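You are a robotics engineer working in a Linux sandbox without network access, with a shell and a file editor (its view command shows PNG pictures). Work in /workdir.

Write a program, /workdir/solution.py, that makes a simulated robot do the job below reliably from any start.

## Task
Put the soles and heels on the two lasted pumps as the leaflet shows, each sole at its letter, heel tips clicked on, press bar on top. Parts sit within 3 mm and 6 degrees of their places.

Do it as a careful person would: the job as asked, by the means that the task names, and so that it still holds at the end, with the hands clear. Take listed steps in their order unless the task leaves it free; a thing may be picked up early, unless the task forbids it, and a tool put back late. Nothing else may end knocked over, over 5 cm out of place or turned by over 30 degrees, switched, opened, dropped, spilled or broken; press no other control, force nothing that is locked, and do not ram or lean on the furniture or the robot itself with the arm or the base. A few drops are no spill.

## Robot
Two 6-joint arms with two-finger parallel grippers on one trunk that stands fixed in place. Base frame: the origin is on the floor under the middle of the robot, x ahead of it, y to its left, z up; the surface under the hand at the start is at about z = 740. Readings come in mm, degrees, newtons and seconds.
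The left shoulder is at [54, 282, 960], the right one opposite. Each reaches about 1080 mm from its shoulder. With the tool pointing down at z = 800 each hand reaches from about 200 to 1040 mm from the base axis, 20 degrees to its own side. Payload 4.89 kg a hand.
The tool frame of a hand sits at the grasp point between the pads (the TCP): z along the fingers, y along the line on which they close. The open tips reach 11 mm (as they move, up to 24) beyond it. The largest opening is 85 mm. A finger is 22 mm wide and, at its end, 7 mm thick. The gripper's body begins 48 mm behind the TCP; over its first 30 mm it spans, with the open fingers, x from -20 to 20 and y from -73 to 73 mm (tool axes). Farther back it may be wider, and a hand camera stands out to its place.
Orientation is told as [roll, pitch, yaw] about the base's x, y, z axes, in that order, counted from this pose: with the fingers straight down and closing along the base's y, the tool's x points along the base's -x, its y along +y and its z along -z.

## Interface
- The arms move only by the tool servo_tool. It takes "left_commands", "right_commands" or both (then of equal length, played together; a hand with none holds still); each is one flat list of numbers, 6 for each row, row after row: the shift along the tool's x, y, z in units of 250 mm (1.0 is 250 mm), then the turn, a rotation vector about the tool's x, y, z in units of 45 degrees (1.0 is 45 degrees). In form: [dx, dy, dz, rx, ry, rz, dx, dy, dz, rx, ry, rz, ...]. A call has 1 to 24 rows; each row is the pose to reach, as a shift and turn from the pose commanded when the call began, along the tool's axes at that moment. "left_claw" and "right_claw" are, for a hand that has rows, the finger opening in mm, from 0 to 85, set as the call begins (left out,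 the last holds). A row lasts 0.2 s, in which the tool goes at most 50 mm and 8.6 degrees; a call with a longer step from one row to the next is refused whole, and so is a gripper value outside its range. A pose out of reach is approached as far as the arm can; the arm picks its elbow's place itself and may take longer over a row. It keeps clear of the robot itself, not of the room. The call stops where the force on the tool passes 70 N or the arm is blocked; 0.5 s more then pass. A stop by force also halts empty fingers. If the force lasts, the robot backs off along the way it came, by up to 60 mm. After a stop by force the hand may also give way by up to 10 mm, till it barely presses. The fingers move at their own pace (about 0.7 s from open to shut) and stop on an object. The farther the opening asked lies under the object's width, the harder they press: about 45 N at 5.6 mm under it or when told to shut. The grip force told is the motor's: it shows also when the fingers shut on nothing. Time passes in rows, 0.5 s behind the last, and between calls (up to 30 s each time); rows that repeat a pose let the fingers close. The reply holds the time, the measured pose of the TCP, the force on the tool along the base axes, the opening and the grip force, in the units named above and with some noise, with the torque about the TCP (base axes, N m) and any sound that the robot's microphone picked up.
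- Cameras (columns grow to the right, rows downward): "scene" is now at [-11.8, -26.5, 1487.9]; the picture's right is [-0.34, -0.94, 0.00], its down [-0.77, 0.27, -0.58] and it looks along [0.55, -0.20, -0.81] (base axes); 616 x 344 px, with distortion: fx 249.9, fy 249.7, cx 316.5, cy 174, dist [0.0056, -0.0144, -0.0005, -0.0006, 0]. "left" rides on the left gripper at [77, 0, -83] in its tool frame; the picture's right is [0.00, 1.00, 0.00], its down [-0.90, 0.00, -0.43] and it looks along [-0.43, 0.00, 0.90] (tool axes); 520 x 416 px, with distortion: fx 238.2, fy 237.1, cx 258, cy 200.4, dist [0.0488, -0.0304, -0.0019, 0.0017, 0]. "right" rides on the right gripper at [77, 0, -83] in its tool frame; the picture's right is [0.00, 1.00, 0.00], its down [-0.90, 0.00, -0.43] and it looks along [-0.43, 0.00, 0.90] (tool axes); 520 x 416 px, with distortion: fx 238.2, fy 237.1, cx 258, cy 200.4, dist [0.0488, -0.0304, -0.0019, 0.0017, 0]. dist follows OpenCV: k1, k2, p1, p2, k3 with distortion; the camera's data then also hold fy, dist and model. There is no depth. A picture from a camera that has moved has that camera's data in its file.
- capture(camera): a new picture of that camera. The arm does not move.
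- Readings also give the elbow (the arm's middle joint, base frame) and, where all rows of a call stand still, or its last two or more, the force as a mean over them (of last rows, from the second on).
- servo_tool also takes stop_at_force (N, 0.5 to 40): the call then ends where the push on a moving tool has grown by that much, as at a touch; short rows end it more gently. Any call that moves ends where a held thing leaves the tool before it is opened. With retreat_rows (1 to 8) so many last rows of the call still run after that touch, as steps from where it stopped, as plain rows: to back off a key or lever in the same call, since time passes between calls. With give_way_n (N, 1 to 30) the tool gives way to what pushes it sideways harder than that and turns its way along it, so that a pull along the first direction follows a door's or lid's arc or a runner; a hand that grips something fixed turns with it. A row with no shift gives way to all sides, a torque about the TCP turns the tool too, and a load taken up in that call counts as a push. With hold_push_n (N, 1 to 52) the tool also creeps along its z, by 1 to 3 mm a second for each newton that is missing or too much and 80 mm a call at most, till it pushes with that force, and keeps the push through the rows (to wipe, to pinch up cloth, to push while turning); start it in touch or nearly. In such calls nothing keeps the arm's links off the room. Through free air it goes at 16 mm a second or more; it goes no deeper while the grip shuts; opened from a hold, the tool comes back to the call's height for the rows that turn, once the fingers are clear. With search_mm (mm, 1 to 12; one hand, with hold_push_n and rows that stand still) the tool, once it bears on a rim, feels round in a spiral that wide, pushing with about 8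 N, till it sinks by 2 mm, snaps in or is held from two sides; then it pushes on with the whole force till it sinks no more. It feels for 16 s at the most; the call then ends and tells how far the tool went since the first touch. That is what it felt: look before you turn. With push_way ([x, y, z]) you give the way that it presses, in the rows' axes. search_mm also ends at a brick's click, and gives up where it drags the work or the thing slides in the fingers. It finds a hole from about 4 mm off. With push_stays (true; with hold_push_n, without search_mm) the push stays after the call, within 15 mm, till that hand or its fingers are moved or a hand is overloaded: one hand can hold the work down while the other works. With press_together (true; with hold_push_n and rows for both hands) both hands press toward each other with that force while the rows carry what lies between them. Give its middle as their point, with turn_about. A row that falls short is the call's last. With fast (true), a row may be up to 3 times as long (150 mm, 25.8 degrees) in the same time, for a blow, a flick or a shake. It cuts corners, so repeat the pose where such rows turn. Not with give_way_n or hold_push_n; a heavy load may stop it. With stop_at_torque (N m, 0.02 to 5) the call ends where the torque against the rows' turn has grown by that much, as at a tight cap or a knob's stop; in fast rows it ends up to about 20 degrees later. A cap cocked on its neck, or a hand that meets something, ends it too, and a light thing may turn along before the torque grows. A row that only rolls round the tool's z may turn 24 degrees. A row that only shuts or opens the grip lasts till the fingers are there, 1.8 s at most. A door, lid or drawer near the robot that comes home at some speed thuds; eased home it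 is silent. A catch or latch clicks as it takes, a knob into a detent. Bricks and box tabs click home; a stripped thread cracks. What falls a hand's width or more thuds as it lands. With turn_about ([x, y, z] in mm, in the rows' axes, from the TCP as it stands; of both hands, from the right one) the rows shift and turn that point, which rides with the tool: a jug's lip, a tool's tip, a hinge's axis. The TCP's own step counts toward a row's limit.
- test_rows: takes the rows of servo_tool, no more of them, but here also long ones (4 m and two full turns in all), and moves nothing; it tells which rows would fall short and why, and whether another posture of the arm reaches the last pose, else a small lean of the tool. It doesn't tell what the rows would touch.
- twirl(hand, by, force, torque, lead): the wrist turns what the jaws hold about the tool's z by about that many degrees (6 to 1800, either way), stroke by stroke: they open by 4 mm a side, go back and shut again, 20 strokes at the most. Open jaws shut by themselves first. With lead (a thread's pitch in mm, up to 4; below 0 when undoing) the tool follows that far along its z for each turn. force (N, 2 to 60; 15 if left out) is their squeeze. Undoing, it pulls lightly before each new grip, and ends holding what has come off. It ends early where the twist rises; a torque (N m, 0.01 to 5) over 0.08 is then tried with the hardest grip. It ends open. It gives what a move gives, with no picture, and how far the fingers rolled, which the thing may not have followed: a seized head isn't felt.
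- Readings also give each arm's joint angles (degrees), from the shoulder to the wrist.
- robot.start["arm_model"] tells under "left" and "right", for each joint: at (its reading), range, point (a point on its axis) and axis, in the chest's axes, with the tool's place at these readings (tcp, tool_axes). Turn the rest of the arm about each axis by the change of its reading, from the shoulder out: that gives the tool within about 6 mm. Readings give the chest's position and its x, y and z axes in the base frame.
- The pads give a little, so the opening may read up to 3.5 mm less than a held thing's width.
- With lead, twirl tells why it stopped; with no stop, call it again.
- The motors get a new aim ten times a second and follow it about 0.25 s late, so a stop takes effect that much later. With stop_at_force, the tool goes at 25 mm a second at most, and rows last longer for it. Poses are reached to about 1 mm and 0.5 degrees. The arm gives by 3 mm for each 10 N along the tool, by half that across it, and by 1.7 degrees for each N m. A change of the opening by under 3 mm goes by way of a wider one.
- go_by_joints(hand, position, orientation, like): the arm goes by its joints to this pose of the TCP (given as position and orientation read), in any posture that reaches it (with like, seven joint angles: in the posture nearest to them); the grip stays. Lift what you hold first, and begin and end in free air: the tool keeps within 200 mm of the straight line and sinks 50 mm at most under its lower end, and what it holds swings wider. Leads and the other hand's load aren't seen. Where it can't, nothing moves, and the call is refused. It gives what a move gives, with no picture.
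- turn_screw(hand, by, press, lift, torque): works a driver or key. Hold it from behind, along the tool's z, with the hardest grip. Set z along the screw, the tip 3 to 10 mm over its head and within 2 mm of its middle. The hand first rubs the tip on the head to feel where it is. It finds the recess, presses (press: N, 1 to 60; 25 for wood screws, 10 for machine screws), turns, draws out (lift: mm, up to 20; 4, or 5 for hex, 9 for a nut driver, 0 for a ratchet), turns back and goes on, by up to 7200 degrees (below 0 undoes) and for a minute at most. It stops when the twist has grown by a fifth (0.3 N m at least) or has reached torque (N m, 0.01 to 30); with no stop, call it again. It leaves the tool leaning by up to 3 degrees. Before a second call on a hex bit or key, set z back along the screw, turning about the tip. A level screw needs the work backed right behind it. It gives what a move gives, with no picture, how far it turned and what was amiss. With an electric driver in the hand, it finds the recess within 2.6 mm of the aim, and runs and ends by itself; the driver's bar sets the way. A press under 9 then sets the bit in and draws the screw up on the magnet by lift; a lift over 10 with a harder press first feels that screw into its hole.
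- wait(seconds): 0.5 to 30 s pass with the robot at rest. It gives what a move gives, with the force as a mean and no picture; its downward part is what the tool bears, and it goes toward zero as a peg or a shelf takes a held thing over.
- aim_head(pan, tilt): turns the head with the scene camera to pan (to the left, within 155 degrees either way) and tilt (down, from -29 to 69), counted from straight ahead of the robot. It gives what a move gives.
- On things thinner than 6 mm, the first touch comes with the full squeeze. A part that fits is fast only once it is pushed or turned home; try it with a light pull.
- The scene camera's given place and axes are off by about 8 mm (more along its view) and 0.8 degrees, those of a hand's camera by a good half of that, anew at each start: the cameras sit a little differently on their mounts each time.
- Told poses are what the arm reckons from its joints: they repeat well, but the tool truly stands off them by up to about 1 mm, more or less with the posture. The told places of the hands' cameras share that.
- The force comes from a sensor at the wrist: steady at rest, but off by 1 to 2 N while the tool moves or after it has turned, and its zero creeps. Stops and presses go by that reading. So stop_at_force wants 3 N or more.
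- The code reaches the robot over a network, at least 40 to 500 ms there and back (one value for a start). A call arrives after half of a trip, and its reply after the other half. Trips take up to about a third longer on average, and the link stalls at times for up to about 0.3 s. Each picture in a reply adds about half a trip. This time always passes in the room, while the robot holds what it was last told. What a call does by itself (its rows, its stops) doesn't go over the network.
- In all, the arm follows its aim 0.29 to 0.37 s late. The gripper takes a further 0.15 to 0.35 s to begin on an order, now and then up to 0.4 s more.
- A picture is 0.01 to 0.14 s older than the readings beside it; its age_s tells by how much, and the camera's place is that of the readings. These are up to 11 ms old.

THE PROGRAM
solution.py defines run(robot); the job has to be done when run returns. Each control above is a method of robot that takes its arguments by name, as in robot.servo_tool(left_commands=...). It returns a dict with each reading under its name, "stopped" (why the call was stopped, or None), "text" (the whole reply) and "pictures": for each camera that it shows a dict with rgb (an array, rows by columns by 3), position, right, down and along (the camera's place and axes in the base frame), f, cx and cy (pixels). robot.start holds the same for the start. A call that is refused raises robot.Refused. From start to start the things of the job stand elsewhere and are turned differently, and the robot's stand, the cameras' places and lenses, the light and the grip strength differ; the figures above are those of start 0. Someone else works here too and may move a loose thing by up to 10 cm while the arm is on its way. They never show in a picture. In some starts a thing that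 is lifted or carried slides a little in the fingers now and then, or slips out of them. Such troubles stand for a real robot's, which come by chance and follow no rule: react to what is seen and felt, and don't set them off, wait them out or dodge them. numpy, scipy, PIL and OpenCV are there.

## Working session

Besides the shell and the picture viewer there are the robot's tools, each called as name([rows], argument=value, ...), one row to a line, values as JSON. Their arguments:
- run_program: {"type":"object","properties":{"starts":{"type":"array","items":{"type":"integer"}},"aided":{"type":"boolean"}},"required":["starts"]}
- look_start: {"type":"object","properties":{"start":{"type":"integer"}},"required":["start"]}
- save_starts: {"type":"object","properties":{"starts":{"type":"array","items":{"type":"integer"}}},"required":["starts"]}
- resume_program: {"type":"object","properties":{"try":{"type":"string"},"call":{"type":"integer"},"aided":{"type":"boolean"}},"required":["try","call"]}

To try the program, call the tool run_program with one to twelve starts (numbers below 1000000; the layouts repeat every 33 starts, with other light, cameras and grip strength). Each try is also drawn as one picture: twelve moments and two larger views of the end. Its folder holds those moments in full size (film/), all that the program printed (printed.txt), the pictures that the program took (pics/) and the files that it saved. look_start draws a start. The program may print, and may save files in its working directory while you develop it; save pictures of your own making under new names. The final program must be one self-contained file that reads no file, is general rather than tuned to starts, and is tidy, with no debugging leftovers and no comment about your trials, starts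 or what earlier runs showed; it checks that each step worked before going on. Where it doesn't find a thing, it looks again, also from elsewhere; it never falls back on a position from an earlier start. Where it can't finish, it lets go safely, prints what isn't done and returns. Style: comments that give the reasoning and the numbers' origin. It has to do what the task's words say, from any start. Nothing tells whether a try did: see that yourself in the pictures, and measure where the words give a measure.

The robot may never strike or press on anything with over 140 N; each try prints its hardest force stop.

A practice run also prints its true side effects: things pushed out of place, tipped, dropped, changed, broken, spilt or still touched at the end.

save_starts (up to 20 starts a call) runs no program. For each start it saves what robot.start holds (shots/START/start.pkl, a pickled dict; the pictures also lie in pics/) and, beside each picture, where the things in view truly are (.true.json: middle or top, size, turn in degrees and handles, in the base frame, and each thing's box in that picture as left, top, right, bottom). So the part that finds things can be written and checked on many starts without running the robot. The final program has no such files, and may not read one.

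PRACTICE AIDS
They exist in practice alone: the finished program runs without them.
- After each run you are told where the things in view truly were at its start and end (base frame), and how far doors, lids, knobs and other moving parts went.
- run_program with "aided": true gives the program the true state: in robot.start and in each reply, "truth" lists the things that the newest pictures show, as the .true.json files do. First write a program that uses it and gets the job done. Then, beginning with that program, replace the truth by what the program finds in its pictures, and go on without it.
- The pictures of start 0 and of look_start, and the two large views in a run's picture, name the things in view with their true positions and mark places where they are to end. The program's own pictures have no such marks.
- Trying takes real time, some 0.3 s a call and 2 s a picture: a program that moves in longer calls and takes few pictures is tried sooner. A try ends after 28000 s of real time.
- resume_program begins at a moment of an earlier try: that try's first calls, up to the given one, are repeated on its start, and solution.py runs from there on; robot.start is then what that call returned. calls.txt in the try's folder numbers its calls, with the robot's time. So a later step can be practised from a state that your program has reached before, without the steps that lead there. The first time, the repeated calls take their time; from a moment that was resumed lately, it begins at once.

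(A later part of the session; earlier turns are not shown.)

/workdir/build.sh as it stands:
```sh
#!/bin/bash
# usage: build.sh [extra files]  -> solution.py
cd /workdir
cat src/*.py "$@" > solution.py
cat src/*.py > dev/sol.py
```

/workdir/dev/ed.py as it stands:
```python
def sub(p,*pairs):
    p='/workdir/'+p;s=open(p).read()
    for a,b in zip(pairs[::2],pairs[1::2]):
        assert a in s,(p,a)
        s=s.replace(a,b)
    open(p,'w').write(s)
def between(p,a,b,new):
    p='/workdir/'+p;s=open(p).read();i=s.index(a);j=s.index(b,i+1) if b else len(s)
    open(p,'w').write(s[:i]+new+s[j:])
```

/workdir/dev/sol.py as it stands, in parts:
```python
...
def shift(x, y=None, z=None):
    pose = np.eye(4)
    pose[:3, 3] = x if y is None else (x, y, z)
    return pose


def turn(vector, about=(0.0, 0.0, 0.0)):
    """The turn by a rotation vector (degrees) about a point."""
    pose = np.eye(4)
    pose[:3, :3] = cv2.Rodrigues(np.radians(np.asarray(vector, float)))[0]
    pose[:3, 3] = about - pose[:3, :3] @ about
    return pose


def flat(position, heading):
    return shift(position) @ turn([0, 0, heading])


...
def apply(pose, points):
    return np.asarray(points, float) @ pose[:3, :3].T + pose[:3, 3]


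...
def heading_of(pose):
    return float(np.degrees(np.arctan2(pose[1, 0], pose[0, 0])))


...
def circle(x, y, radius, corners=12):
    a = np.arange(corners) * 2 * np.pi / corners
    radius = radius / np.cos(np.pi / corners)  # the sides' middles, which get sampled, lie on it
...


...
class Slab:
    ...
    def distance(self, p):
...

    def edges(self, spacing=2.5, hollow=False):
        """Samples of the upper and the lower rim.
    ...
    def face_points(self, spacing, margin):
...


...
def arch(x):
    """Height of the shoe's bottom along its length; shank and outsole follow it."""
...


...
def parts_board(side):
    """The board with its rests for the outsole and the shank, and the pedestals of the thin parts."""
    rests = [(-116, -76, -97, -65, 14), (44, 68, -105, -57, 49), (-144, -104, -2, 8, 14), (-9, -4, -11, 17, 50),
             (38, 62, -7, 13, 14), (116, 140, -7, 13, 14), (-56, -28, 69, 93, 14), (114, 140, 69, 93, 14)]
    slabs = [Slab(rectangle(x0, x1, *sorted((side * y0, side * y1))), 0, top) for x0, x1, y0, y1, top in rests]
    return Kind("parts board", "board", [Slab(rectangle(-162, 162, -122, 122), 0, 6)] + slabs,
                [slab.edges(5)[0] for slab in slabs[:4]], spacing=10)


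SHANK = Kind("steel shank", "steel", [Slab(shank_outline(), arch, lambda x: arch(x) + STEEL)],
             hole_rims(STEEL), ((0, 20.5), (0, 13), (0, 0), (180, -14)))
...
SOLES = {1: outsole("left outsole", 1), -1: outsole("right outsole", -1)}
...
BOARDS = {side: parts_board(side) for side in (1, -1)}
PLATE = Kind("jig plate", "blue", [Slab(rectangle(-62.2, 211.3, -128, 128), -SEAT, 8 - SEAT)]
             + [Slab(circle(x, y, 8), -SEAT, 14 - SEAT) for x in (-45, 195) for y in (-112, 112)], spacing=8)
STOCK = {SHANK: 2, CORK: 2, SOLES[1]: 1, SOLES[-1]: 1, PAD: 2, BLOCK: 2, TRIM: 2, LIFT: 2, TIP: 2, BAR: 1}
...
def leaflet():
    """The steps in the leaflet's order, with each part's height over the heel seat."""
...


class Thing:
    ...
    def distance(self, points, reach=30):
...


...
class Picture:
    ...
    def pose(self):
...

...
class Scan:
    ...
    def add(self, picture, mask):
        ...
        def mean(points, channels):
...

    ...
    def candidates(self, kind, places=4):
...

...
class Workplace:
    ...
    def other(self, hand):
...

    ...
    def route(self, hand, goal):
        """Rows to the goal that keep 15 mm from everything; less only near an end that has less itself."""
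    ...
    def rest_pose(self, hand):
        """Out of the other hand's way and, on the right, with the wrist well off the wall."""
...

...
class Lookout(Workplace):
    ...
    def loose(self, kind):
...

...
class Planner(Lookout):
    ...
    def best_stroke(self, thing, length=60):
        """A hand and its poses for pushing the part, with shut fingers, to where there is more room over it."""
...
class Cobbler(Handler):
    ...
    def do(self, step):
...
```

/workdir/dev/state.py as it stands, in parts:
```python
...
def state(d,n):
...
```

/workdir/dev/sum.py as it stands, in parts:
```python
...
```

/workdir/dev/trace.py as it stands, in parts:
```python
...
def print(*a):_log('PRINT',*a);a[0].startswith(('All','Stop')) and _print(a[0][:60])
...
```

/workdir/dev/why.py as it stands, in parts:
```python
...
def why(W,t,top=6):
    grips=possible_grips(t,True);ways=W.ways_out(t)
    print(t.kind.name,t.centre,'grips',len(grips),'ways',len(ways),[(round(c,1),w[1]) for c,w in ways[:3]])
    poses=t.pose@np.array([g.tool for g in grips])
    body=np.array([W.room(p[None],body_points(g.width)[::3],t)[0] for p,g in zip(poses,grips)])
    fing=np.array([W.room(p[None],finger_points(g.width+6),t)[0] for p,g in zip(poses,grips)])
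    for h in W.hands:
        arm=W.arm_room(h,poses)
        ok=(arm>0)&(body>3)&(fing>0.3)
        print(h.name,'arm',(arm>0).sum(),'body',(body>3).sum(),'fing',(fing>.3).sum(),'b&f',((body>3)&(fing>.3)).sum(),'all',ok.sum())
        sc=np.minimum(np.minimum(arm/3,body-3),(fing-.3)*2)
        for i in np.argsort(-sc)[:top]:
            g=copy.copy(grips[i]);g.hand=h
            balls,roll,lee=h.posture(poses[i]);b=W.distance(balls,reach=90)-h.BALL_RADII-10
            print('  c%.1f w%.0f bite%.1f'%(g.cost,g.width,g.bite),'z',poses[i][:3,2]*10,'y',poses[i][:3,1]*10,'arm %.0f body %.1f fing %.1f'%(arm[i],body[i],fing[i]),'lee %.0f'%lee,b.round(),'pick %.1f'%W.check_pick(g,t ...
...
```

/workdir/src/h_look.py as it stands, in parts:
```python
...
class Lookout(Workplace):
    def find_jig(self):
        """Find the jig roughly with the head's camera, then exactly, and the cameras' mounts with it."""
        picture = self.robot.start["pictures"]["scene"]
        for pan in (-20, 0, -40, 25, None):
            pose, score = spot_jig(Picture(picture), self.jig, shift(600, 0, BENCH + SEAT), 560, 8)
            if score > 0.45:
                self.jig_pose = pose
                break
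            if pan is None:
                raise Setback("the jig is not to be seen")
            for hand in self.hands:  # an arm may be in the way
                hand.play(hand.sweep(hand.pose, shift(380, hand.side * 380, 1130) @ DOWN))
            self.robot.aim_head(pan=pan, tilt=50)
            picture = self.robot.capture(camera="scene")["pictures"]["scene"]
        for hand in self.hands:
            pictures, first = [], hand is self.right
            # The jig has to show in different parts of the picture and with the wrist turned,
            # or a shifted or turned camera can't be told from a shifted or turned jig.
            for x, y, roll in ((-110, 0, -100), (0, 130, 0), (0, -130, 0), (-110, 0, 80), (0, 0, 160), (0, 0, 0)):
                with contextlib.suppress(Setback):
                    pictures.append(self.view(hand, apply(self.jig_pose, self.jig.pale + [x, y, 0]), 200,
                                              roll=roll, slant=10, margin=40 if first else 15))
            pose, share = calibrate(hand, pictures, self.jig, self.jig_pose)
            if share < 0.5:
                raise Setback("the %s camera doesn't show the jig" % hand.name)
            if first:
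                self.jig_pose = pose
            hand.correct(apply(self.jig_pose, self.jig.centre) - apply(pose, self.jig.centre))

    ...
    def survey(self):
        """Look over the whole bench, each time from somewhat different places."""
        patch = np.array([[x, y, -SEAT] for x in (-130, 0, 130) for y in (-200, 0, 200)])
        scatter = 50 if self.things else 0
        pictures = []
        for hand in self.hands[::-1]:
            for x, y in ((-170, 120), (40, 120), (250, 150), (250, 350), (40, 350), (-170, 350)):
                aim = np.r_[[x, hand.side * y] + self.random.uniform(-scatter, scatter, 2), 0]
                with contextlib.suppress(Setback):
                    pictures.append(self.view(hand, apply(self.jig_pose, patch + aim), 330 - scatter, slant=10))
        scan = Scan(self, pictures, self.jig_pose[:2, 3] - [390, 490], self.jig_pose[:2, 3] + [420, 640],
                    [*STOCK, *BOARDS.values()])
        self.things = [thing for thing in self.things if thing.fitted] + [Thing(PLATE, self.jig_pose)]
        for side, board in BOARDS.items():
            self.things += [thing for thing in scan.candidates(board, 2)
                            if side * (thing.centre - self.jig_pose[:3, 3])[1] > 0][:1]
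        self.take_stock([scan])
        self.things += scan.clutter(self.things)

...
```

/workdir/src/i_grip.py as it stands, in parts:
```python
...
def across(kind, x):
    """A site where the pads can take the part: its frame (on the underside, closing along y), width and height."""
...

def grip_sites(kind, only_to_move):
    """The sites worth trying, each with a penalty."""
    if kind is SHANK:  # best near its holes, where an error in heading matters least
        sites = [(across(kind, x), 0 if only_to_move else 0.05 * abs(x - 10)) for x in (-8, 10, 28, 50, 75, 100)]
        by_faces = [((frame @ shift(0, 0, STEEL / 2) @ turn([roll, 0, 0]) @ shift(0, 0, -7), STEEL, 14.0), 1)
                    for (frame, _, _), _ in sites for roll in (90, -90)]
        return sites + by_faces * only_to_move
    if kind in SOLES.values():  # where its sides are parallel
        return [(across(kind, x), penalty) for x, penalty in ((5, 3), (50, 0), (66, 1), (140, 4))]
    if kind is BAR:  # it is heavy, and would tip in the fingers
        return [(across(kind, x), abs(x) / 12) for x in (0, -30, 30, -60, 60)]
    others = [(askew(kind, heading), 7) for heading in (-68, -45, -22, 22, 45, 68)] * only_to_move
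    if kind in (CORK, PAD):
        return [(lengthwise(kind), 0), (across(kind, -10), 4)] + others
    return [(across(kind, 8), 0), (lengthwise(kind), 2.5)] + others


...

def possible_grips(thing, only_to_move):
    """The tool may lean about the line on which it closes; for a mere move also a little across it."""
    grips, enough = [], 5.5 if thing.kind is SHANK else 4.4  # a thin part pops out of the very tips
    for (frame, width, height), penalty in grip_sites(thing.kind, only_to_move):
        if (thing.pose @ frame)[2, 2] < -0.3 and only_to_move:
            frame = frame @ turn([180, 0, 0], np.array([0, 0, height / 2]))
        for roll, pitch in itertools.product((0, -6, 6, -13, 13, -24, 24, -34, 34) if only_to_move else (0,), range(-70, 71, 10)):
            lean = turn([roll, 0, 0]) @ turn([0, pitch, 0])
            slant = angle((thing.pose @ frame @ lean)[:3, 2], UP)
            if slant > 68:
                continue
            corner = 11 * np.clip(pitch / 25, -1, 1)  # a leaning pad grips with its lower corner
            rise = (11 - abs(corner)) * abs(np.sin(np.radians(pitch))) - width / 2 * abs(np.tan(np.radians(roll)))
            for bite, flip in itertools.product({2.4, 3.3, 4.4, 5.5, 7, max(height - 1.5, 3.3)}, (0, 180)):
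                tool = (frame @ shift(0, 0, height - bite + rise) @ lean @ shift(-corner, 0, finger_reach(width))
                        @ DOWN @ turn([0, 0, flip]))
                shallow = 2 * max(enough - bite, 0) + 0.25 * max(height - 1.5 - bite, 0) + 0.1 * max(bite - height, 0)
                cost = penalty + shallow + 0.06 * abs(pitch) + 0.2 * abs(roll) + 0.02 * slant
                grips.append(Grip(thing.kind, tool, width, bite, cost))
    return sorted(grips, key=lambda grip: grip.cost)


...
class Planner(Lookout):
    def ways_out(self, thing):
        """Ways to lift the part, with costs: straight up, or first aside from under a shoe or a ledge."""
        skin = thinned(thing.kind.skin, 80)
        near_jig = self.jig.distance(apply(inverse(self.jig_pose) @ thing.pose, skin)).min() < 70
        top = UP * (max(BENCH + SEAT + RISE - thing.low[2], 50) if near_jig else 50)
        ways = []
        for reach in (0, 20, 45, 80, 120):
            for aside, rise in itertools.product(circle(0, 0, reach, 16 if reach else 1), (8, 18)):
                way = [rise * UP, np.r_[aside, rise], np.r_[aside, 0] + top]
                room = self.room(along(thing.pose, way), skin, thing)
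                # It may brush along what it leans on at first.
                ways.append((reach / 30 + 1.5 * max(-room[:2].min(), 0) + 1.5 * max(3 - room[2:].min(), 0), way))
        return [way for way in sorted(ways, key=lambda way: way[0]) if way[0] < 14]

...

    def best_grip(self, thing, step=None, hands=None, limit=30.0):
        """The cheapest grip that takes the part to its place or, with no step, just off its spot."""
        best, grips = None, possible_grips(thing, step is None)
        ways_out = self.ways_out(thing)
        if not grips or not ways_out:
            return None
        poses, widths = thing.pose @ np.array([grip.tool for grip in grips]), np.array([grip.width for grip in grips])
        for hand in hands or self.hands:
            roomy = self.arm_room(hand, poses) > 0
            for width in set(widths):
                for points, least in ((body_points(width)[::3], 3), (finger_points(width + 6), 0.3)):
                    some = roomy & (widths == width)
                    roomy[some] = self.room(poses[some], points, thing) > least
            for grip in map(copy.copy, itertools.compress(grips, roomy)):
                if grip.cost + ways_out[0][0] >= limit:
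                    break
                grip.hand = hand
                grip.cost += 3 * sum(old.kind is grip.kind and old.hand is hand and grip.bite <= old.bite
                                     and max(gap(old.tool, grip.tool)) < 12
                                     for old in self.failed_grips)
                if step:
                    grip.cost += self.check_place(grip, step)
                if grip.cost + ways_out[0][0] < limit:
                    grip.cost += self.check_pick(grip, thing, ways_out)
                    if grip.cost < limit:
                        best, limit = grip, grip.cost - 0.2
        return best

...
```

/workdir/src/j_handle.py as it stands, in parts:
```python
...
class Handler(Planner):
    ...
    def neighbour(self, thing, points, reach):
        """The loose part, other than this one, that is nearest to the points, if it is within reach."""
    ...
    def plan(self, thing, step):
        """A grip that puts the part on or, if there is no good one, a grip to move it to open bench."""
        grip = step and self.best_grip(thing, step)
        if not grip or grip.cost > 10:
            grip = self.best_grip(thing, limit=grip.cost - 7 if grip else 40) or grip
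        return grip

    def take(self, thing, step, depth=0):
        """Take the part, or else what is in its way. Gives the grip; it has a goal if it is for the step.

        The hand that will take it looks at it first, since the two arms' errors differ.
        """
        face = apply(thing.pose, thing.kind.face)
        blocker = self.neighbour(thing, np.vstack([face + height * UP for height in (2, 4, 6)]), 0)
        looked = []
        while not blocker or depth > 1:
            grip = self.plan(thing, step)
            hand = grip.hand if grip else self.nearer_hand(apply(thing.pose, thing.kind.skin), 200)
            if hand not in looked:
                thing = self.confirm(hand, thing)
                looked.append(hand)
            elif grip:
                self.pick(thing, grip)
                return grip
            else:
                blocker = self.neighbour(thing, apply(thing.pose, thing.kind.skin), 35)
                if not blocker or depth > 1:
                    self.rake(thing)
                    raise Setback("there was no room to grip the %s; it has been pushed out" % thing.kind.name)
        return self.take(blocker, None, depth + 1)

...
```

```bash
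cd /workdir && for d in runs/02[0-2]_*; do s=${d##*start}; echo -n "$s L$((s%33)) "; grep -m1 " survey " $d/log.txt 2>/dev/null | grep -o "parts board [^|]*" | sed 's/parts board//' | tr '\n' ' '; echo; done; cat src/e_scan.py
```

```text
100 L1  0.44(638 60 743)h0 t0   0.73(643 -541 743)h-2 t0  
103 L4  0.47(645 86 742)h-1 t0   0.38(658 -504 742)h-2 t0  
104 L5  0.51(736 -31 743)h1 t0   0.45(707 -612 743)h13 t0  
105 L6  0.43(633 8 742)h-0 t0   0.41(643 -555 742)h0 t0  
107 L8  0.38(728 7 743)h-3 t0   0.40(654 -612 743)h4 t0  
108 L9  0.65(643 60 743)h1 t0   0.52(643 -506 742)h-0 t0  
109 L10  0.47(716 90 744)h2 t0   0.45(647 -500 743)h1 t0  
110 L11  0.46(644 66 743)h-0 t0   0.47(616 -526 742)h-3 t0  
112 L13  0.40(695 89 743)h-10 t0   0.75(643 -505 743)h0 t0  
114 L15  0.51(629 60 743)h2 t0   0.44(643 -505 742)h0 t0  
115 L16  0.58(695 -18 743)h-13 t0   0.51(711 -614 743)h-8 t0  
116 L17  0.48(727 108 743)h1 t0   0.45(603 -534 742)h-3 t0  
117 L18  0.46(717 -47 742)h0 t0   0.76(643 -605 742)h0 t0  
118 L19  0.46(715 67 743)h-10 t0   0.43(634 -492 742)h-1 t0  
121 L22  0.44(655 54 742)h-1 t0   0.51(689 -545 743)h-3 t0  
122 L23  0.64(643 115 743)h-0 t0   0.59(634 -445 743)h1 t0  
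123 L24  0.74(650 62 742)h-1 t0   0.38(646 -490 743)h0 t0  
124 L25  0.59(643 13 742)h-1 t0   0.43(674 -545 742)h2 t0  
125 L26  0.72(671 96 742)h-11 t0   0.42(645 -498 742)h-0 t0  
126 L27 
127 L28 
128 L29  0.50(684 108 742)h-4 t0   0.79(671 -439 742)h-0 t0  
129 L30  0.44(643 115 743)h-0 t0   0.81(643 -455 743)h0 t0  
130 L31  0.47(644 -34 742)h0 t0   0.78(760 -631 743)h4 t0  
133 L1  0.48(637 61 743)h0 t0   0.69(644 -540 743)h-2 t0  
137 L5  0.53(736 -31 743)h2 t0   0.39(707 -613 743)h-167 t0  
141 L9  0.69(642 61 742)h1 t0   0.55(643 -505 742)h0 t0  
142 L10  0.47(716 90 743)h2 t0   0.50(647 -501 743)h1 t0  
143 L11  0.50(643 66 744)h-0 t0   0.47(617 -526 743)h-3 t0  
145 L13  0.49(696 89 743)h-10 t0   0.78(643 -505 743)h0 t0  
146 L14  0.61(608 134 743)h-4 t0   0.43(693 -441 743)h-0 t0  
148 L16  0.65(695 -19 743)h-13 t0   0.43(711 -614 742)h-8 t0  
149 L17  0.41(727 108 743)h1 t0   0.40(603 -534 743)h-3 t0  
155 L23  0.60(643 116 743)h-0 t0   0.61(633 -445 743)h1 t0  
159 L27  0.45(648 53 743)h0 t0   0.42(644 -504 743)h0 t0  
160 L28  0.58(644 115 743)h-0 t0   0.46(665 -456 743)h8 t0  
# ------------------------------------------------------------------------------------------------
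# Finding things on the bench
# ------------------------------------------------------------------------------------------------

class Scan:
    """Edges and colours of several pictures, thrown onto level planes over a part of the bench.

    A real edge falls on the same spot from every view in the plane of its own height, so a shape
    is looked for by summing along its rim through these planes.
    """
    CELL, LAYER, LAYERS = 2.0, 6.0, 10

    def __init__(self, place, pictures, low, high, kinds, floor=BENCH):
        self.pictures, self.floor = pictures, floor
        self.masks = [picture.past_shoes(place.jig, place.jig_pose) if floor == BENCH else picture.free
                      for picture in pictures]
        self.corner = np.r_[low[:2], floor + 3]
        self.steps = np.array([self.CELL, self.CELL, self.LAYER])
        self.size = np.r_[np.ceil(np.subtract(high[:2], low[:2]) / self.CELL), self.LAYERS].astype(int)
        self.grid = np.float32(np.moveaxis(np.indices(self.size[:2]), 0, -1) * self.CELL + self.corner[:2])
        self.seen = np.zeros((self.LAYERS, *self.size[:2]), np.float32)
        self.edges = np.zeros((2, *self.seen.shape), np.float32)
        self.tints = {colour: np.zeros(self.seen.shape, np.float16)
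                      for colour in {"green"} | {guise.colour for kind in kinds for guise in kind.guises}}
        for picture, mask in zip(pictures, self.masks):
            self.add(picture, mask)
        self.indoors = place.jig.room_distance(apply(inverse(place.jig_pose), np.insert(self.grid, 2, BENCH, -1))) > 2
        share = self.indoors / (self.seen + 0.01)
        self.edges *= share
        for colour, tint in self.tints.items():
            self.tints[colour] = np.uint8(tint * share * 100 + 0.5)  # per cent, to save memory

    def add(self, picture, mask):
        eye = picture.pose[:3, 3]
        height = eye[2] - BENCH
        first, last = (np.clip((eye[:2] + side * 1.4 * height - self.corner[:2]) / self.CELL, 0, self.size[:2])
                       .astype(int) for side in (-1, 1))
        if np.any(last - first < 5):
            return
        window = np.s_[first[0]:last[0], first[1]:last[1]]
        smooth = cv2.GaussianBlur(picture.opponent, (0, 0), 170 / height)
        likenesses = [picture.likeness(colour) for colour in self.tints]
        steep = np.float32((300 / height) / (1 + np.sum((self.grid[window] - eye[:2]) ** 2, -1) / height ** 2) ** 3)
        for layer in range(self.LAYERS):
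            plane = np.insert(self.grid[window], 2, self.corner[2] + layer * self.LAYER, -1)
            pixels = np.float32(picture.project(plane))
            plan = sample(smooth, pixels)
            dx, dy = (cv2.Sobel(plan, cv2.CV_32F, *order, scale=1 / 8) for order in ((0, 1), (1, 0)))
            # Twice the edge's angle, so that it doesn't matter which side is the lighter one.
            doubled = [product @ np.ones(3, np.float32) for product in (dx * dx - dy * dy, 2 * dx * dy)]
            strongest = cv2.dilate(np.hypot(*doubled), np.ones((3, 3))) + 3.5 ** 2
            weight = sample(np.float32(mask), pixels) * steep
            shares = [1] + [d / strongest for d in doubled] + [sample(likeness, pixels) for likeness in likenesses]
            for total, share in zip([self.seen, *self.edges, *self.tints.values()], shares):
                total[layer][window] += weight * share

    def read(self, volume, points):
        cells = np.moveaxis((points - self.corner) / self.steps, -1, 0)[[2, 0, 1]]
        return ndimage.map_coordinates(volume, cells, float, order=1, mode="nearest")

    def score(self, kind, poses):
        """How well each pose's rim lies on edges and its face on the kind's colour."""
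        edges = np.vstack([thinned(kind.rim, 48), thinned(kind.marks, 12)])
        rim, face = apply_each(poses, edges[:, 0]), apply_each(poses, thinned(kind.face, 24))
        along = apply_each(poses, edges[:, 1]) - poses[:, None, :3, 3]
        doubled = 2 * np.arctan2(along[..., 0], -along[..., 1])
        on_edges = self.read(self.edges[0], rim) * np.cos(doubled) + self.read(self.edges[1], rim) * np.sin(doubled)
        return on_edges.mean(1) * (0.4 + 0.006 * self.read(self.tints[kind.colour], face).mean(1))

    def sweep(self, kind):
        """Try every place, heading and rest in 4 mm steps. Gives scores with poses, the best first."""
        bins = np.float32(np.arange(8) * np.pi / 4)
        pad = int(1.5 * kind.radius / 4) + 2
        maps = [[np.int16(cv2.dilate(np.maximum(cos * np.cos(a) + sin * np.sin(a), 0), np.ones((3, 3)))[::2, ::2] * 500)
                 for a in bins] + [np.int16(tint[::2, ::2]) * 5]
                for cos, sin, tint in zip(*self.edges, self.tints[kind.colour])]
        maps = np.pad(maps, [(0, 0), (0, 0), (pad, pad), (pad, pad)])
        rows, columns = np.array(maps.shape[2:]) - 2 * pad

        def mean(points, channels):
            total = np.zeros((rows, columns), np.int16)
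            cells = np.round((points - [0, 0, 3]) / [4, 4, self.LAYER]).astype(int) + [pad, pad, 0]
            for (i, j, layer), channel in zip(cells.tolist(), channels):
                total += maps[min(max(layer, 0), self.LAYERS - 1), channel, i:i + rows, j:j + columns]
            return total * np.float32(0.002 / len(points))

        rim, face, found = thinned(kind.rim, 28), thinned(kind.face, 12), []
        for rest, lowest in itertools.product(kind.rests, (0,) if kind.colour == "board" else (0, 7, 14)):
            for heading in np.linspace(0, 360, int(kind.radius * 1.2), endpoint=False):
                pose = flat([0, 0, lowest - apply(rest, kind.skin)[:, 2].min()], heading) @ rest
                pose[:2, 3] -= apply(pose, kind.centre)[:2]
                along = rim[:, 1] @ pose[:2, :3].T
                points, ways = apply(pose, rim[:, 0]), np.arctan2(along[:, 0], -along[:, 1]) * 8 / np.pi
                ways = np.round(ways).astype(int) % 8
                # Both sides have to match, or any straight edge would get half the score.
                scores = np.sqrt(mean(points[:14], ways[:14]) * mean(points[14:], ways[14:]))
                scores *= 0.4 + 0.6 * mean(apply(pose, face), itertools.repeat(8))
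                for _ in range(2):
                    _, best, _, (j, i) = cv2.minMaxLoc(scores)
                    found.append((best, shift(*self.corner[:2] + [4 * i, 4 * j], self.floor) @ pose))
                    cv2.circle(scores, (j, i), 6, 0, -1)
        return sorted(found, key=lambda item: -item[0])

    def polish(self, kind, pose):
        """Climb to the best score nearby, with ever smaller random changes of all six coordinates."""
        random = np.random.default_rng(0)
        half = (kind.body.high - kind.body.low) / 2
        usual = np.r_[2, 2, 3, np.degrees([2.5 / half[1], 3.5 / half[0], 2.5 / half[0]])]
        if kind.colour == "board":
            usual[2:5] = 0
        for size in (1.3, 1, 1, 0.7, 0.5, 0.35, 0.25):
            steps = random.normal(size=(120, 6)) * usual * size * (random.random((120, 6)) < 0.6)
            steps[0] = 0
            poses = np.tile(np.eye(4), (len(steps), 1, 1))
            poses[:, :3, :3] = Rotation.from_rotvec(steps[:, 3:], degrees=True).as_matrix()
            poses[:, :3, 3] = steps[:, :3] + kind.centre - poses[:, :3, :3] @ kind.centre
            poses = pose @ poses
            poses[:, 2, 3] = np.maximum(poses[:, 2, 3], self.floor - (poses[:, 2, :3] @ kind.skin.T).min(1))
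            scores = self.score(kind, poses)
            pose = poses[scores.argmax()]
        return scores.max(), pose

    def verify(self, kind, pose, tilt=10):
        """Fit the shape to the pictures that show it best, and rate it by edges, marks and colour."""
        face = apply(pose, kind.face)
        ratings = [picture.shows(picture.project(face), mask).mean() * unit(picture.pose[:3, 3] - face[0])[2]
                   / np.linalg.norm(picture.pose[:3, 3] - face[0]) for picture, mask in zip(self.pictures, self.masks)]
        best = [i for i in np.argsort(ratings)[::-1][:5] if ratings[i] >= 0.3 * max(ratings)]
        pictures, masks = [self.pictures[i] for i in best], [self.masks[i] for i in best]
        spread = (10, 10, 0.5, 0.1, 0.1, 10) if kind.colour == "board" else (10, 10, 10, tilt, tilt, 10)
        pose, merit = fit(kind, pose, pictures, (3, 2, 1.5, 1.5), spread, masks)
        if len(kind.marks):
            merit *= 0.6 + 0.4 * min(support(kind.marks, pose, pictures, masks) / 0.7, 1)
        colour = self.read(self.tints[kind.colour], apply(pose, kind.face)).mean() / 100
        sunk = self.floor - apply(pose, kind.skin)[:, 2].min()  # a flatter look-alike fits only there
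        return Thing(kind, pose, merit * min(0.3 + colour, 1) * np.interp(sunk, (3, 10), (1, 0.7)))

    def candidates(self, kind, places=4):
        return sorted((thing for guise in kind.guises for thing in self.sightings(guise, places)),
                      key=lambda thing: -thing.merit)

    def sightings(self, kind, places):
        """The likeliest few places of the kind, each with its rival ways of lying there."""
        groups = []
        for score, pose in self.sweep(kind):
            if score < 0.25:
                break
            group = next((g for g in groups if gap(g[0][1], pose, kind.centre)[0] < 0.6 * kind.radius), None)
            if group is None and len(groups) < places:
                groups.append([(score, pose)])
            elif group and len(group) < 8 and score > 0.75 * group[0][0]:
                apart = np.array([np.abs(apply(p - pose, kind.skin)).max() for _, p in group])
                if apart.min() > 9 and np.sum(apart < 0.5 * kind.radius) < 3:
                    group.append((score, pose))
        found = []
        for group in groups:
            rivals = [self.polish(kind, pose) for _, pose in group]
            enough = max(0.15, 0.75 * max(score for score, _ in rivals))
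            found += [self.verify(kind, pose) for score, pose in rivals if score >= enough]
        return found

    def clutter(self, known):
        """Whatever else hides the bench from all views, as boxes as high as it could be."""
        hidden = (self.tints["green"] < 15) & (self.seen > 0.3) & self.indoors
        for thing in known:
            hidden &= thing.kind.body.across(apply(inverse(thing.pose), np.insert(self.grid, 2, thing.centre[2], -1))) > 10
        count, labels = cv2.connectedComponents(cv2.morphologyEx(np.uint8(hidden[0]), cv2.MORPH_OPEN, np.ones((7, 7))))
        heights, found = np.cumprod(hidden, 0).sum(0) * self.LAYER, []
        for cells in (labels == k for k in range(1, count)):
            middle, size, heading = cv2.minAreaRect(self.grid[cells])
            height = np.percentile(heights[cells], 80)
            outline = rectangle(-0.5, 0.5, -0.5, 0.5) * np.add(size, 4)
            box = Slab(outline, 0, height + 6 if height < self.LAYERS * self.LAYER else 110)
            found.append(Thing(Kind("clutter", None, [box], spacing=20), flat([*middle, BENCH], heading)))
        return found
```

```bash
cd /workdir && python3 dev/sum.py 020_start115; python3 dev/sum.py 020_start104; grep -A14 "STEP left outsole" runs/020_start115/log.txt | cut -c1-200; cat > dev/z3.py <<'E'
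import sys;sys.path.insert(0,'dev')
from why import *
import cv2
W=state('022_start148',211);t=W.loose(SOLES[1])[0]
print(t.pose.round(2),W.jig_pose[:3,3])
def plan_view(W,c,heights,half=220,s=2.2):
    g=np.mgrid[-half:half:1/s*2,-half:half:1/s*2].transpose(1,2,0)[::-1,::-1]+c[:2]
    im=np.zeros(g.shape[:2])
    for z in heights:
        im[W.distance(np.insert(g,2,z,-1))<0]=z-735
    im=cv2.applyColorMap(np.uint8(np.sqrt(im/200).clip(0,1)*255),cv2.COLORMAP_TURBO)
    return cv2.resize(im,None,fx=2,fy=2,interpolation=0)
cv2.imwrite('dev/a.png',plan_view(W,t.centre,np.arange(741,930,1.5)))
for x in(-20,5,28,50,66,90,110,140,170,200):print(x,apply(t.pose,[x,0,arch(x)]))
E
OMP_NUM_THREADS=1 timeout 500 python3 dev/z3.py
```

```text
020_start115 last: filler L | [filler L] 166 SQUARE_UP++; 268 it doesn't sit right, and has to come off again; 273 the fingers can't get at the cork filler++++++++++; 313 no success with the cork filler on pump L. Not done: cork fi
020_start104 last: filler R | [filler L] 168 SQUARE_UP+; [filler R] 259 SLID; 283 SQUARE_UP++; 385 it doesn't sit right, and has to come off again; 390 the fingers can't get at the cork filler++++++++++; 430 no success with the cork filler on pump R. Not done: cork fi
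[[   0.9   -0.3    0.2  651.9]
 [   0.3    0.9    0.1 -206.8]
 [  -0.2   -0.     1.   757.7]
 [   0.     0.     0.     1. ]] [ 587.3 -320.   835.1]
-20 [ 633.5 -213.2  762.4]
5 [ 656.5 -205.1  756.6]
28 [ 677.6 -197.7  751.2]
50 [ 698.7 -190.2  750.3]
66 [ 714.8 -184.5  752.8]
90 [ 739.3 -175.8  758.6]
110 [ 759.5 -168.6  762.2]
140 [ 788.1 -158.5  760.1]
170 [ 815.6 -148.8  753.1]
200 [ 843.2 -139.1  746.1]
```

View /workdir/dev/a.png

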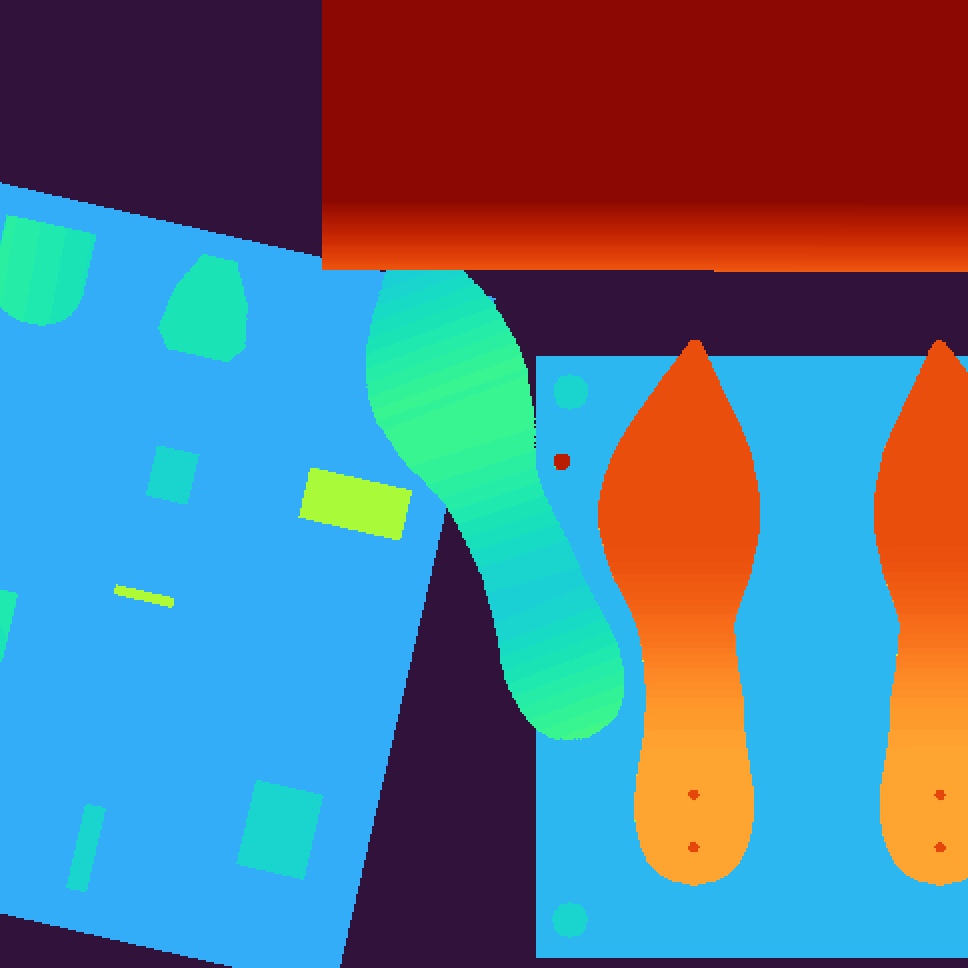

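```bash
cd /workdir && cat > /tmp/e.py <<'E'
import sys;sys.path.insert(0,'dev')
from ed import *
sub('src/i_grip.py',
'''def grip_sites(kind, only_to_move):
    """The sites worth trying, each with a penalty."""
    if kind is SHANK:  # best near its holes, where an error in heading matters least
        sites = [(across(kind, x), 0 if only_to_move else 0.05 * abs(x - 10)) for x in (-8, 10, 28, 50, 75, 100)]
''','''def grip_sites(kind, only_to_move, ahead):
    """The sites worth trying, each with a penalty. On long parts they lie `ahead` of the usual ones."""
    if kind is SHANK:  # best near its holes, where an error in heading matters least
        sites = [(across(kind, x + ahead), 0 if only_to_move else 0.05 * abs(x - 10))
                 for x in (-8, 10, 28, 50, 75, 100)]
''',
'[(across(kind, x), penalty) for x, penalty','[(across(kind, x + ahead), penalty) for x, penalty',
'[(across(kind, x), abs(x) / 12) for x','[(across(kind, x + ahead), abs(x) / 12) for x',
'''def possible_grips(thing, only_to_move):
    """The tool may lean about the line on which it closes; for a mere move also a little across it."""
    grips, enough = [], 5.5 if thing.kind is SHANK else 4.4  # a thin part pops out of the very tips
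    for (frame, width, height), penalty in grip_sites(thing.kind, only_to_move):
''','''def possible_grips(thing, only_to_move, between):
    """The tool may lean about the line on which it closes; for a mere move also a little across it.

    `between` is added to all the sites, rolls and pitches.
    """
    grips, enough = [], 5.5 if thing.kind is SHANK else 4.4  # a thin part pops out of the very tips
    rolls = np.add((0, -6, 6, -13, 13, -24, 24, -34, 34) if only_to_move else (0,), between[1])
    for (frame, width, height), penalty in grip_sites(thing.kind, only_to_move, between[0]):
''',
'itertools.product((0, -6, 6, -13, 13, -24, 24, -34, 34) if only_to_move else (0,), range(-70, 71, 10)):','itertools.product(rolls, np.arange(-70, 71, 10) + between[2]):',
'(8, 18)):','(8, 18, 45)):',
'def best_grip(self, thing, step=None, hands=None, limit=30.0):','def best_grip(self, thing, step=None, limit=30.0, between=(0, 0, 0)):',
'possible_grips(thing, step is None)','possible_grips(thing, step is None, between)',
'for hand in hands or self.hands:','for hand in self.hands:')
sub('src/j_handle.py',
'''limit=grip.cost - 7 if grip else 40) or grip
''','''limit=grip.cost - 7 if grip else 40) or grip
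        for between in itertools.product((0, 8, -8), (3, -3), (5, 0)):  # in a tight spot, half a step may decide
            grip = grip or self.best_grip(thing, limit=40, between=between)
''')
sub('src/h_look.py',
'''            self.things += [thing for thing in scan.candidates(board, 2)
                            if side * (thing.centre - self.jig_pose[:3, 3])[1] > 0][:1]
''','''            # Only the faint rests tell a board's ends apart, but it always points the way the shoes do.
            self.things += [Thing(board, thing.pose @ turn([0, 0, 180 * (thing.pose[0, 0] < 0)]), thing.merit)
                            for thing in scan.candidates(board, 2)
                            if side * (thing.centre - self.jig_pose[:3, 3])[1] > 0][:1]
''')
sub('dev/why.py','possible_grips(t,True)','possible_grips(t,True,(0,0,0))')
E
python3 /tmp/e.py && ./build.sh dev/trace.py && cat > dev/z3.py <<'E'
import sys;sys.path.insert(0,'dev')
from why import *
W=state('022_start148',211);t=W.loose(SOLES[1])[0]
print([(round(c,1),w[1]) for c,w in W.ways_out(t)][:6])
for b in [(0,0,0)]+list(itertools.product((0,8,-8),(3,-3),(5,0))):
    t0=time.time();g=W.best_grip(t,limit=40,between=b)
    print(b,'%.1fs'%(time.time()-t0),g and (g.hand.name,round(g.cost,1),(t.pose@g.tool)[:3,2]*10,round(g.width),round(g.opening),g.bite,g.way_in,g.way_out[1]))
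    if g:
        try:print(len(W.route(g.hand,shift(g.way_in)@t.pose@g.tool)))
        except Setback as e:print(e)
E
OMP_NUM_THREADS=1 timeout 500 python3 dev/z3.py
```

```text
[(1.5, array([-32.4,  32.4,  45. ])), (1.5, array([-42.4,  17.6,  45. ])), (1.5, array([-45.9,   0. ,  45. ])), (2.7, array([ 0. , 81.6, 45. ])), (2.7, array([-31.2,  75.4,  45. ])), (2.7, array([-57.7,  57.7,  45. ]))]
(0, 0, 0) 1.0s None
(0, 3, 5) 1.0s None
(0, 3, 0) 1.0s None
(0, -3, 5) 0.9s None
(0, -3, 0) 0.7s None
(8, 3, 5) 0.7s None
(8, 3, 0) 0.8s ('right', np.float64(13.2), array([ 3.2, -0.6, -9.4]), 73, 85, 3.5, array([ 0.,  0., 45.]), array([-32.4,  32.4,  45. ]))
9
(8, -3, 5) 0.8s None
(8, -3, 0) 0.8s ('right', np.float64(11.1), array([ 3.2, -0.5, -9.5]), 73, 85, 4.4, array([ 0.,  0., 45.]), array([-32.4,  32.4,  45. ]))
9
(-8, 3, 5) 0.7s None
(-8, 3, 0) 0.7s None
(-8, -3, 5) 0.7s None
(-8, -3, 0) 1.3s None
```

```bash
cd /workdir && cat > /tmp/e.py <<'E'
import sys;sys.path.insert(0,'dev')
from ed import *
sub('src/j_handle.py',
'''        for between in itertools.product((0, 8, -8), (3, -3), (5, 0)):  # in a tight spot, half a step may decide
''','''        for between in self.random.uniform(-1, 1, (10, 3)) * (10, 4, 5):  # in a tight spot, half a step decides
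''')
E
python3 /tmp/e.py && ./build.sh dev/trace.py && cat > dev/fuzz.py <<'E'
"""Displace parts of logged surveys at random and see whether the planner has an answer."""
import sys,re,glob;sys.path.insert(0,'dev')
from why import *
K={k.name:k for k in STOCK};W=state('022_start148',211)
def world(d):
    l=next(l for l in open(d+'/log.txt') if ' survey ' in l);W.things=[]
    for name,x,y,z,h,t in re.findall(r'([a-z]+ [a-z]+) [\d.]+\((\S+) (\S+) (\S+)\)h(\S+) t(\d+)',l):
        c=np.array([x,y,z],float)
        if name=='jig plate':W.jig_pose=shift(587.3,c[1],835);W.things.append(Thing(PLATE,W.jig_pose));continue
        k=BOARDS[1 if c[1]>W.jig_pose[1,3] else -1] if name=='parts board' else K[name]
        h=float(h)%180-180*(float(h)%180>90) if name=='parts board' else float(h)
        P=flat([0,0,0],h)@turn([0,min(float(t),20)*(k.radius>60),0]);P[:3,3]=c-apply(P,k.centre);W.things.append(Thing(k,P))
    for h in W.hands:h.pose=W.rest_pose(h);h.grip=None;h.opening=85
def drop(k,xy,heading):
    P=flat([0,0,0],heading)@turn([0,20.5 if k is SHANK else 11 if k in SOLES.values() else 0,0])
    P[:3,3]=np.r_[xy-apply(P,k.centre)[:2],740-apply(P,k.skin)[:,2].min()];pts=np.vstack([k.skin,k.face,k.face-[0,0,1.5]])
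    for z in(0,6,8):
        if W.distance(apply(shift(0,0,z+1.2)@P,pts)).min()>0:return shift(0,0,z)@P
def cases(seed,n,mode):
    r=np.random.default_rng(seed);D=sorted(d[:-8] for d in glob.glob('runs/02[0-2]_*/log.txt'));done=0
    while done<n:
        d=D[r.integers(len(D))];world(d);steps=leaflet();i=r.integers(17)
        try:
          for s in steps[:i+1]:
            t=max(W.loose(s.kind),key=lambda t:s.side*t.centre[1]);W.things.remove(t)
            if s is not steps[i]:x=Thing(s.kind,W.jig_pose@s.places[0]);x.fitted=True;W.things.append(x)
        except ValueError:continue
        a=r.uniform(0,6.28);way=np.r_[np.cos(a),np.sin(a)];goal=apply(W.jig_pose@s.places[0],s.kind.centre)
        xy=t.centre[:2]+way*r.uniform(30,100) if mode=='moved' else (t.centre+(goal-t.centre)*r.uniform(0,1))[:2]+way*r.uniform(0,50)
        P=drop(s.kind,xy,heading_of(t.pose)+r.uniform(-40,40))
        if P is None or xy[0]<230:continue
        t=Thing(s.kind,P);W.things.append(t);done+=1
        yield d,s,t
def answer(t,s):
    g=W.plan(t,s)
    if g:
        try:W.route(g.hand,shift(g.way_in)@t.pose@g.tool);return 'direct' if g.goal is not None else 'move'
        except Setback:return 'NOROUTE'
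    b=W.neighbour(t,apply(t.pose,t.kind.skin),35)
    if b:W.things.remove(b);return 'b-'+answer(t,s)
    try:W.best_stroke(t);return 'rake'
    except Setback:return 'NONE'
if __name__=='__main__':
    C=collections.Counter();bad=[]
    for d,s,t in cases(int(sys.argv[1]),int(sys.argv[2]),sys.argv[3]):
        a=answer(t,s);C[a]+=1
        if a[-1].isupper() or 'rake' in a:
            bad.append((a,s.name,W.jig_pose,[(x.kind.name,x.kind is BOARDS[1],x.pose,x.fitted) for x in W.things]))
            print(a,d[-3:],s.name,(t.centre-W.jig_pose[:3,3]).round(),round(heading_of(t.pose)),flush=True)
    print(C);pickle.dump(bad,open(f'dev/bad_{sys.argv[3]}.pkl','wb'))
E
(OMP_NUM_THREADS=1 timeout 570 python3 dev/fuzz.py 1 200 moved > /tmp/f1 2>&1 & OMP_NUM_THREADS=1 timeout 570 python3 dev/fuzz.py 2 80 fallen >/tmp/f2 2>&1; wait); tail -40 /tmp/f1; echo; tail -40 /tmp/f2
```

```text
rake 114 heel lift on pump R [ 280. -456.  -89.] 163
NONE 148 left outsole on pump L [228. 130. -79.] 8
NOROUTE 125 heel lift on pump L [257. 160. -89.] 66
Counter({'direct': 181, 'move': 15, 'rake': 1, 'b-direct': 1, 'NONE': 1, 'NOROUTE': 1})

NONE 114 cork filler on pump R [198. -82. -86.] -39
NONE 142 cork filler on pump R [ 153. -177.  -88.] 15
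rake 115 heel tip on pump R [ 12. -96. -83.] -23
NONE 125 heel tip on pump L [ 60.  78. -83.] -49
NONE 146 press bar [156.  20. -82.] 11
NONE 104 press bar [ 98. -15. -82.] -6
Counter({'direct': 65, 'move': 8, 'NONE': 5, 'b-move': 1, 'rake': 1})
```

```bash
cd /workdir
cat > /tmp/e.py <<'E'
import sys;sys.path.insert(0,'dev')
from ed import *
sub('src/j_handle.py',
'''    def take(self, thing, step, depth=0):''','''    def hindrance(self, thing):
        """The nearest loose part, if it is only for loose parts that there is no room to grip this one."""
        cleared = copy.copy(self)
        cleared.things = [other for other in self.things if other.kind not in STOCK or other.fitted]
        return cleared.plan(thing, None) and self.neighbour(thing, apply(thing.pose, thing.kind.skin), 90)

    def take(self, thing, step, depth=0):''',
'blocker = self.neighbour(thing, apply(thing.pose, thing.kind.skin), 35)','blocker = self.hindrance(thing)')
sub('dev/fuzz.py','b=W.neighbour(t,apply(t.pose,t.kind.skin),35)','b=W.hindrance(t)',
'def cases(','''def tumble(k,xy,heading):
    """let it down onto whatever is there: lowest centre of mass by descent from level"""
    half=k.radius+15;g=np.mgrid[-half:half:1.5,-half:half:1.5].transpose(1,2,0)+xy;H=np.full(g.shape[:2],740.)
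    for t in W.things:
        if t.fitted or np.any(t.low[:2]>xy+half) or np.any(t.high[:2]<xy-half):continue
        p=apply(t.pose,t.kind.cover);i=np.round((p[:,:2]-xy+half)/1.5).astype(int);ok=np.all((i>=0)&(i<len(H)),1)
        np.maximum.at(H,(i[ok,0],i[ok,1]),p[ok,2])
    u=k.body.face_points(2.5,0);u[:,2]=k.body.bottom(u[:,0]);com=u.mean(0)+[0,0,1.5];u=np.vstack([u,k.body.edges(1.5)[1][:,0]])-com
    def at(a):
        R=turn([0,0,heading])@turn([a[0],a[1],0]);p=apply(R,u);i=np.clip(np.round((p[:,:2]+half)/1.5).astype(int),0,len(H)-1)
        z=(H[i[:,0],i[:,1]]-p[:,2]).max();return z,shift(*xy,z)@R@shift(-com)
    a=np.zeros(2)
    for s in(3,1,.3):
        for _ in range(40):
            b=min(a+circle(0,0,s,24),key=lambda b:at(b)[0])
            if at(b)[0]>=at(a)[0]:break
            a=b
    P=at(a)[1]
    if np.abs(a).max()<45 and W.distance(apply(shift(0,0,1.5)@P,k.skin)).min()>-1:return P
def cases(''',
"if mode=='moved' else","if mode!='fallen' else",
"P=drop(s.kind,xy","P=(drop if mode=='moved' else tumble)(s.kind,xy",
"way*r.uniform(30,100)","way*r.uniform(10,100)")
E
python3 /tmp/e.py && ./build.sh dev/trace.py; grep -n "cover" src/*.py | head
(OMP_NUM_THREADS=1 timeout 570 python3 dev/fuzz.py 3 250 tumble > /tmp/f1 2>&1 & OMP_NUM_THREADS=1 timeout 570 python3 dev/fuzz.py 4 250 tumble2 >/tmp/f2 2>&1; wait); tail -40 /tmp/f1; echo; tail -40 /tmp/f2
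```

```text
src/c_work.py:76:        self.cover = np.vstack([slab.face_points(0.65, 0) for slab in slabs] + [body.edges(0.65)[1][:, 0]])
src/k_job.py:161:    def uncover(self):
src/k_job.py:173:        for search in () if self.loose(step.kind) else (self.survey, on_jig, self.uncover, self.uncover):
src/k_job.py:235:    except Setback as trouble:  # later parts would cover the fault, so the work ends here
Counter({'direct': 238, 'move': 12})

NONE 130 heel tip on pump R [ 386. -401.  -91.] -8
NOROUTE 110 heel lift on pump R [ 362. -268.  -89.] 122
NONE 104 grip pad on pump R [ 304. -196.  -92.] 45
rake 148 left outsole on pump L [222. 148. -82.] -9
Counter({'direct': 226, 'move': 18, 'NONE': 2, 'NOROUTE': 1, 'b-direct': 1, 'rake': 1, 'b-move': 1})
```

```bash
cd /workdir && cat > /tmp/e.py <<'E'
import sys;sys.path.insert(0,'dev')
from ed import *
sub('src/c_work.py','''        self.cover = np.vstack([slab.face_points(0.65, 0) for slab in slabs] + [body.edges(0.65)[1][:, 0]])
''','')
sub('dev/fuzz.py','t.kind.cover','cover(t.kind)','def tumble(','''@functools.lru_cache(None)
def cover(k):return np.vstack([slab.face_points(0.65, 0) for slab in k.slabs])
def tumble(''')
E
python3 /tmp/e.py && ./build.sh dev/trace.py; cat dev/x5.py | head -30; OMP_NUM_THREADS=1 timeout 500 python3 dev/x5.py 2>&1 | tail -5
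```

```text
import sys;sys.path.insert(0,'dev')
from fake import *
import rec
s,R=rec.load('019_start99')
W=Cobbler(Fake(s));W.jig_pose=shift(587,-170,835);W.things=[Thing(PLATE,W.jig_pose)]
for st in leaflet():
    st.hand=W.hands[0];st.goal=W.jig_pose@st.places[0];st.thing=Thing(st.kind,st.goal);st.thing.fitted=True;W.things.append(st.thing)
    if st.recess:print(st.name,W.gauge(st))
    if st.recess or st.kind in SOLES.values():W.square_up(st)
    if not st.recess:print(st.name,W.press(st,12))
W.withdraw()
heel lift on pump L -2.0
heel lift on pump R -2.0
heel tip on pump L -2.0
heel tip on pump R -2.0
press bar -2.0
```

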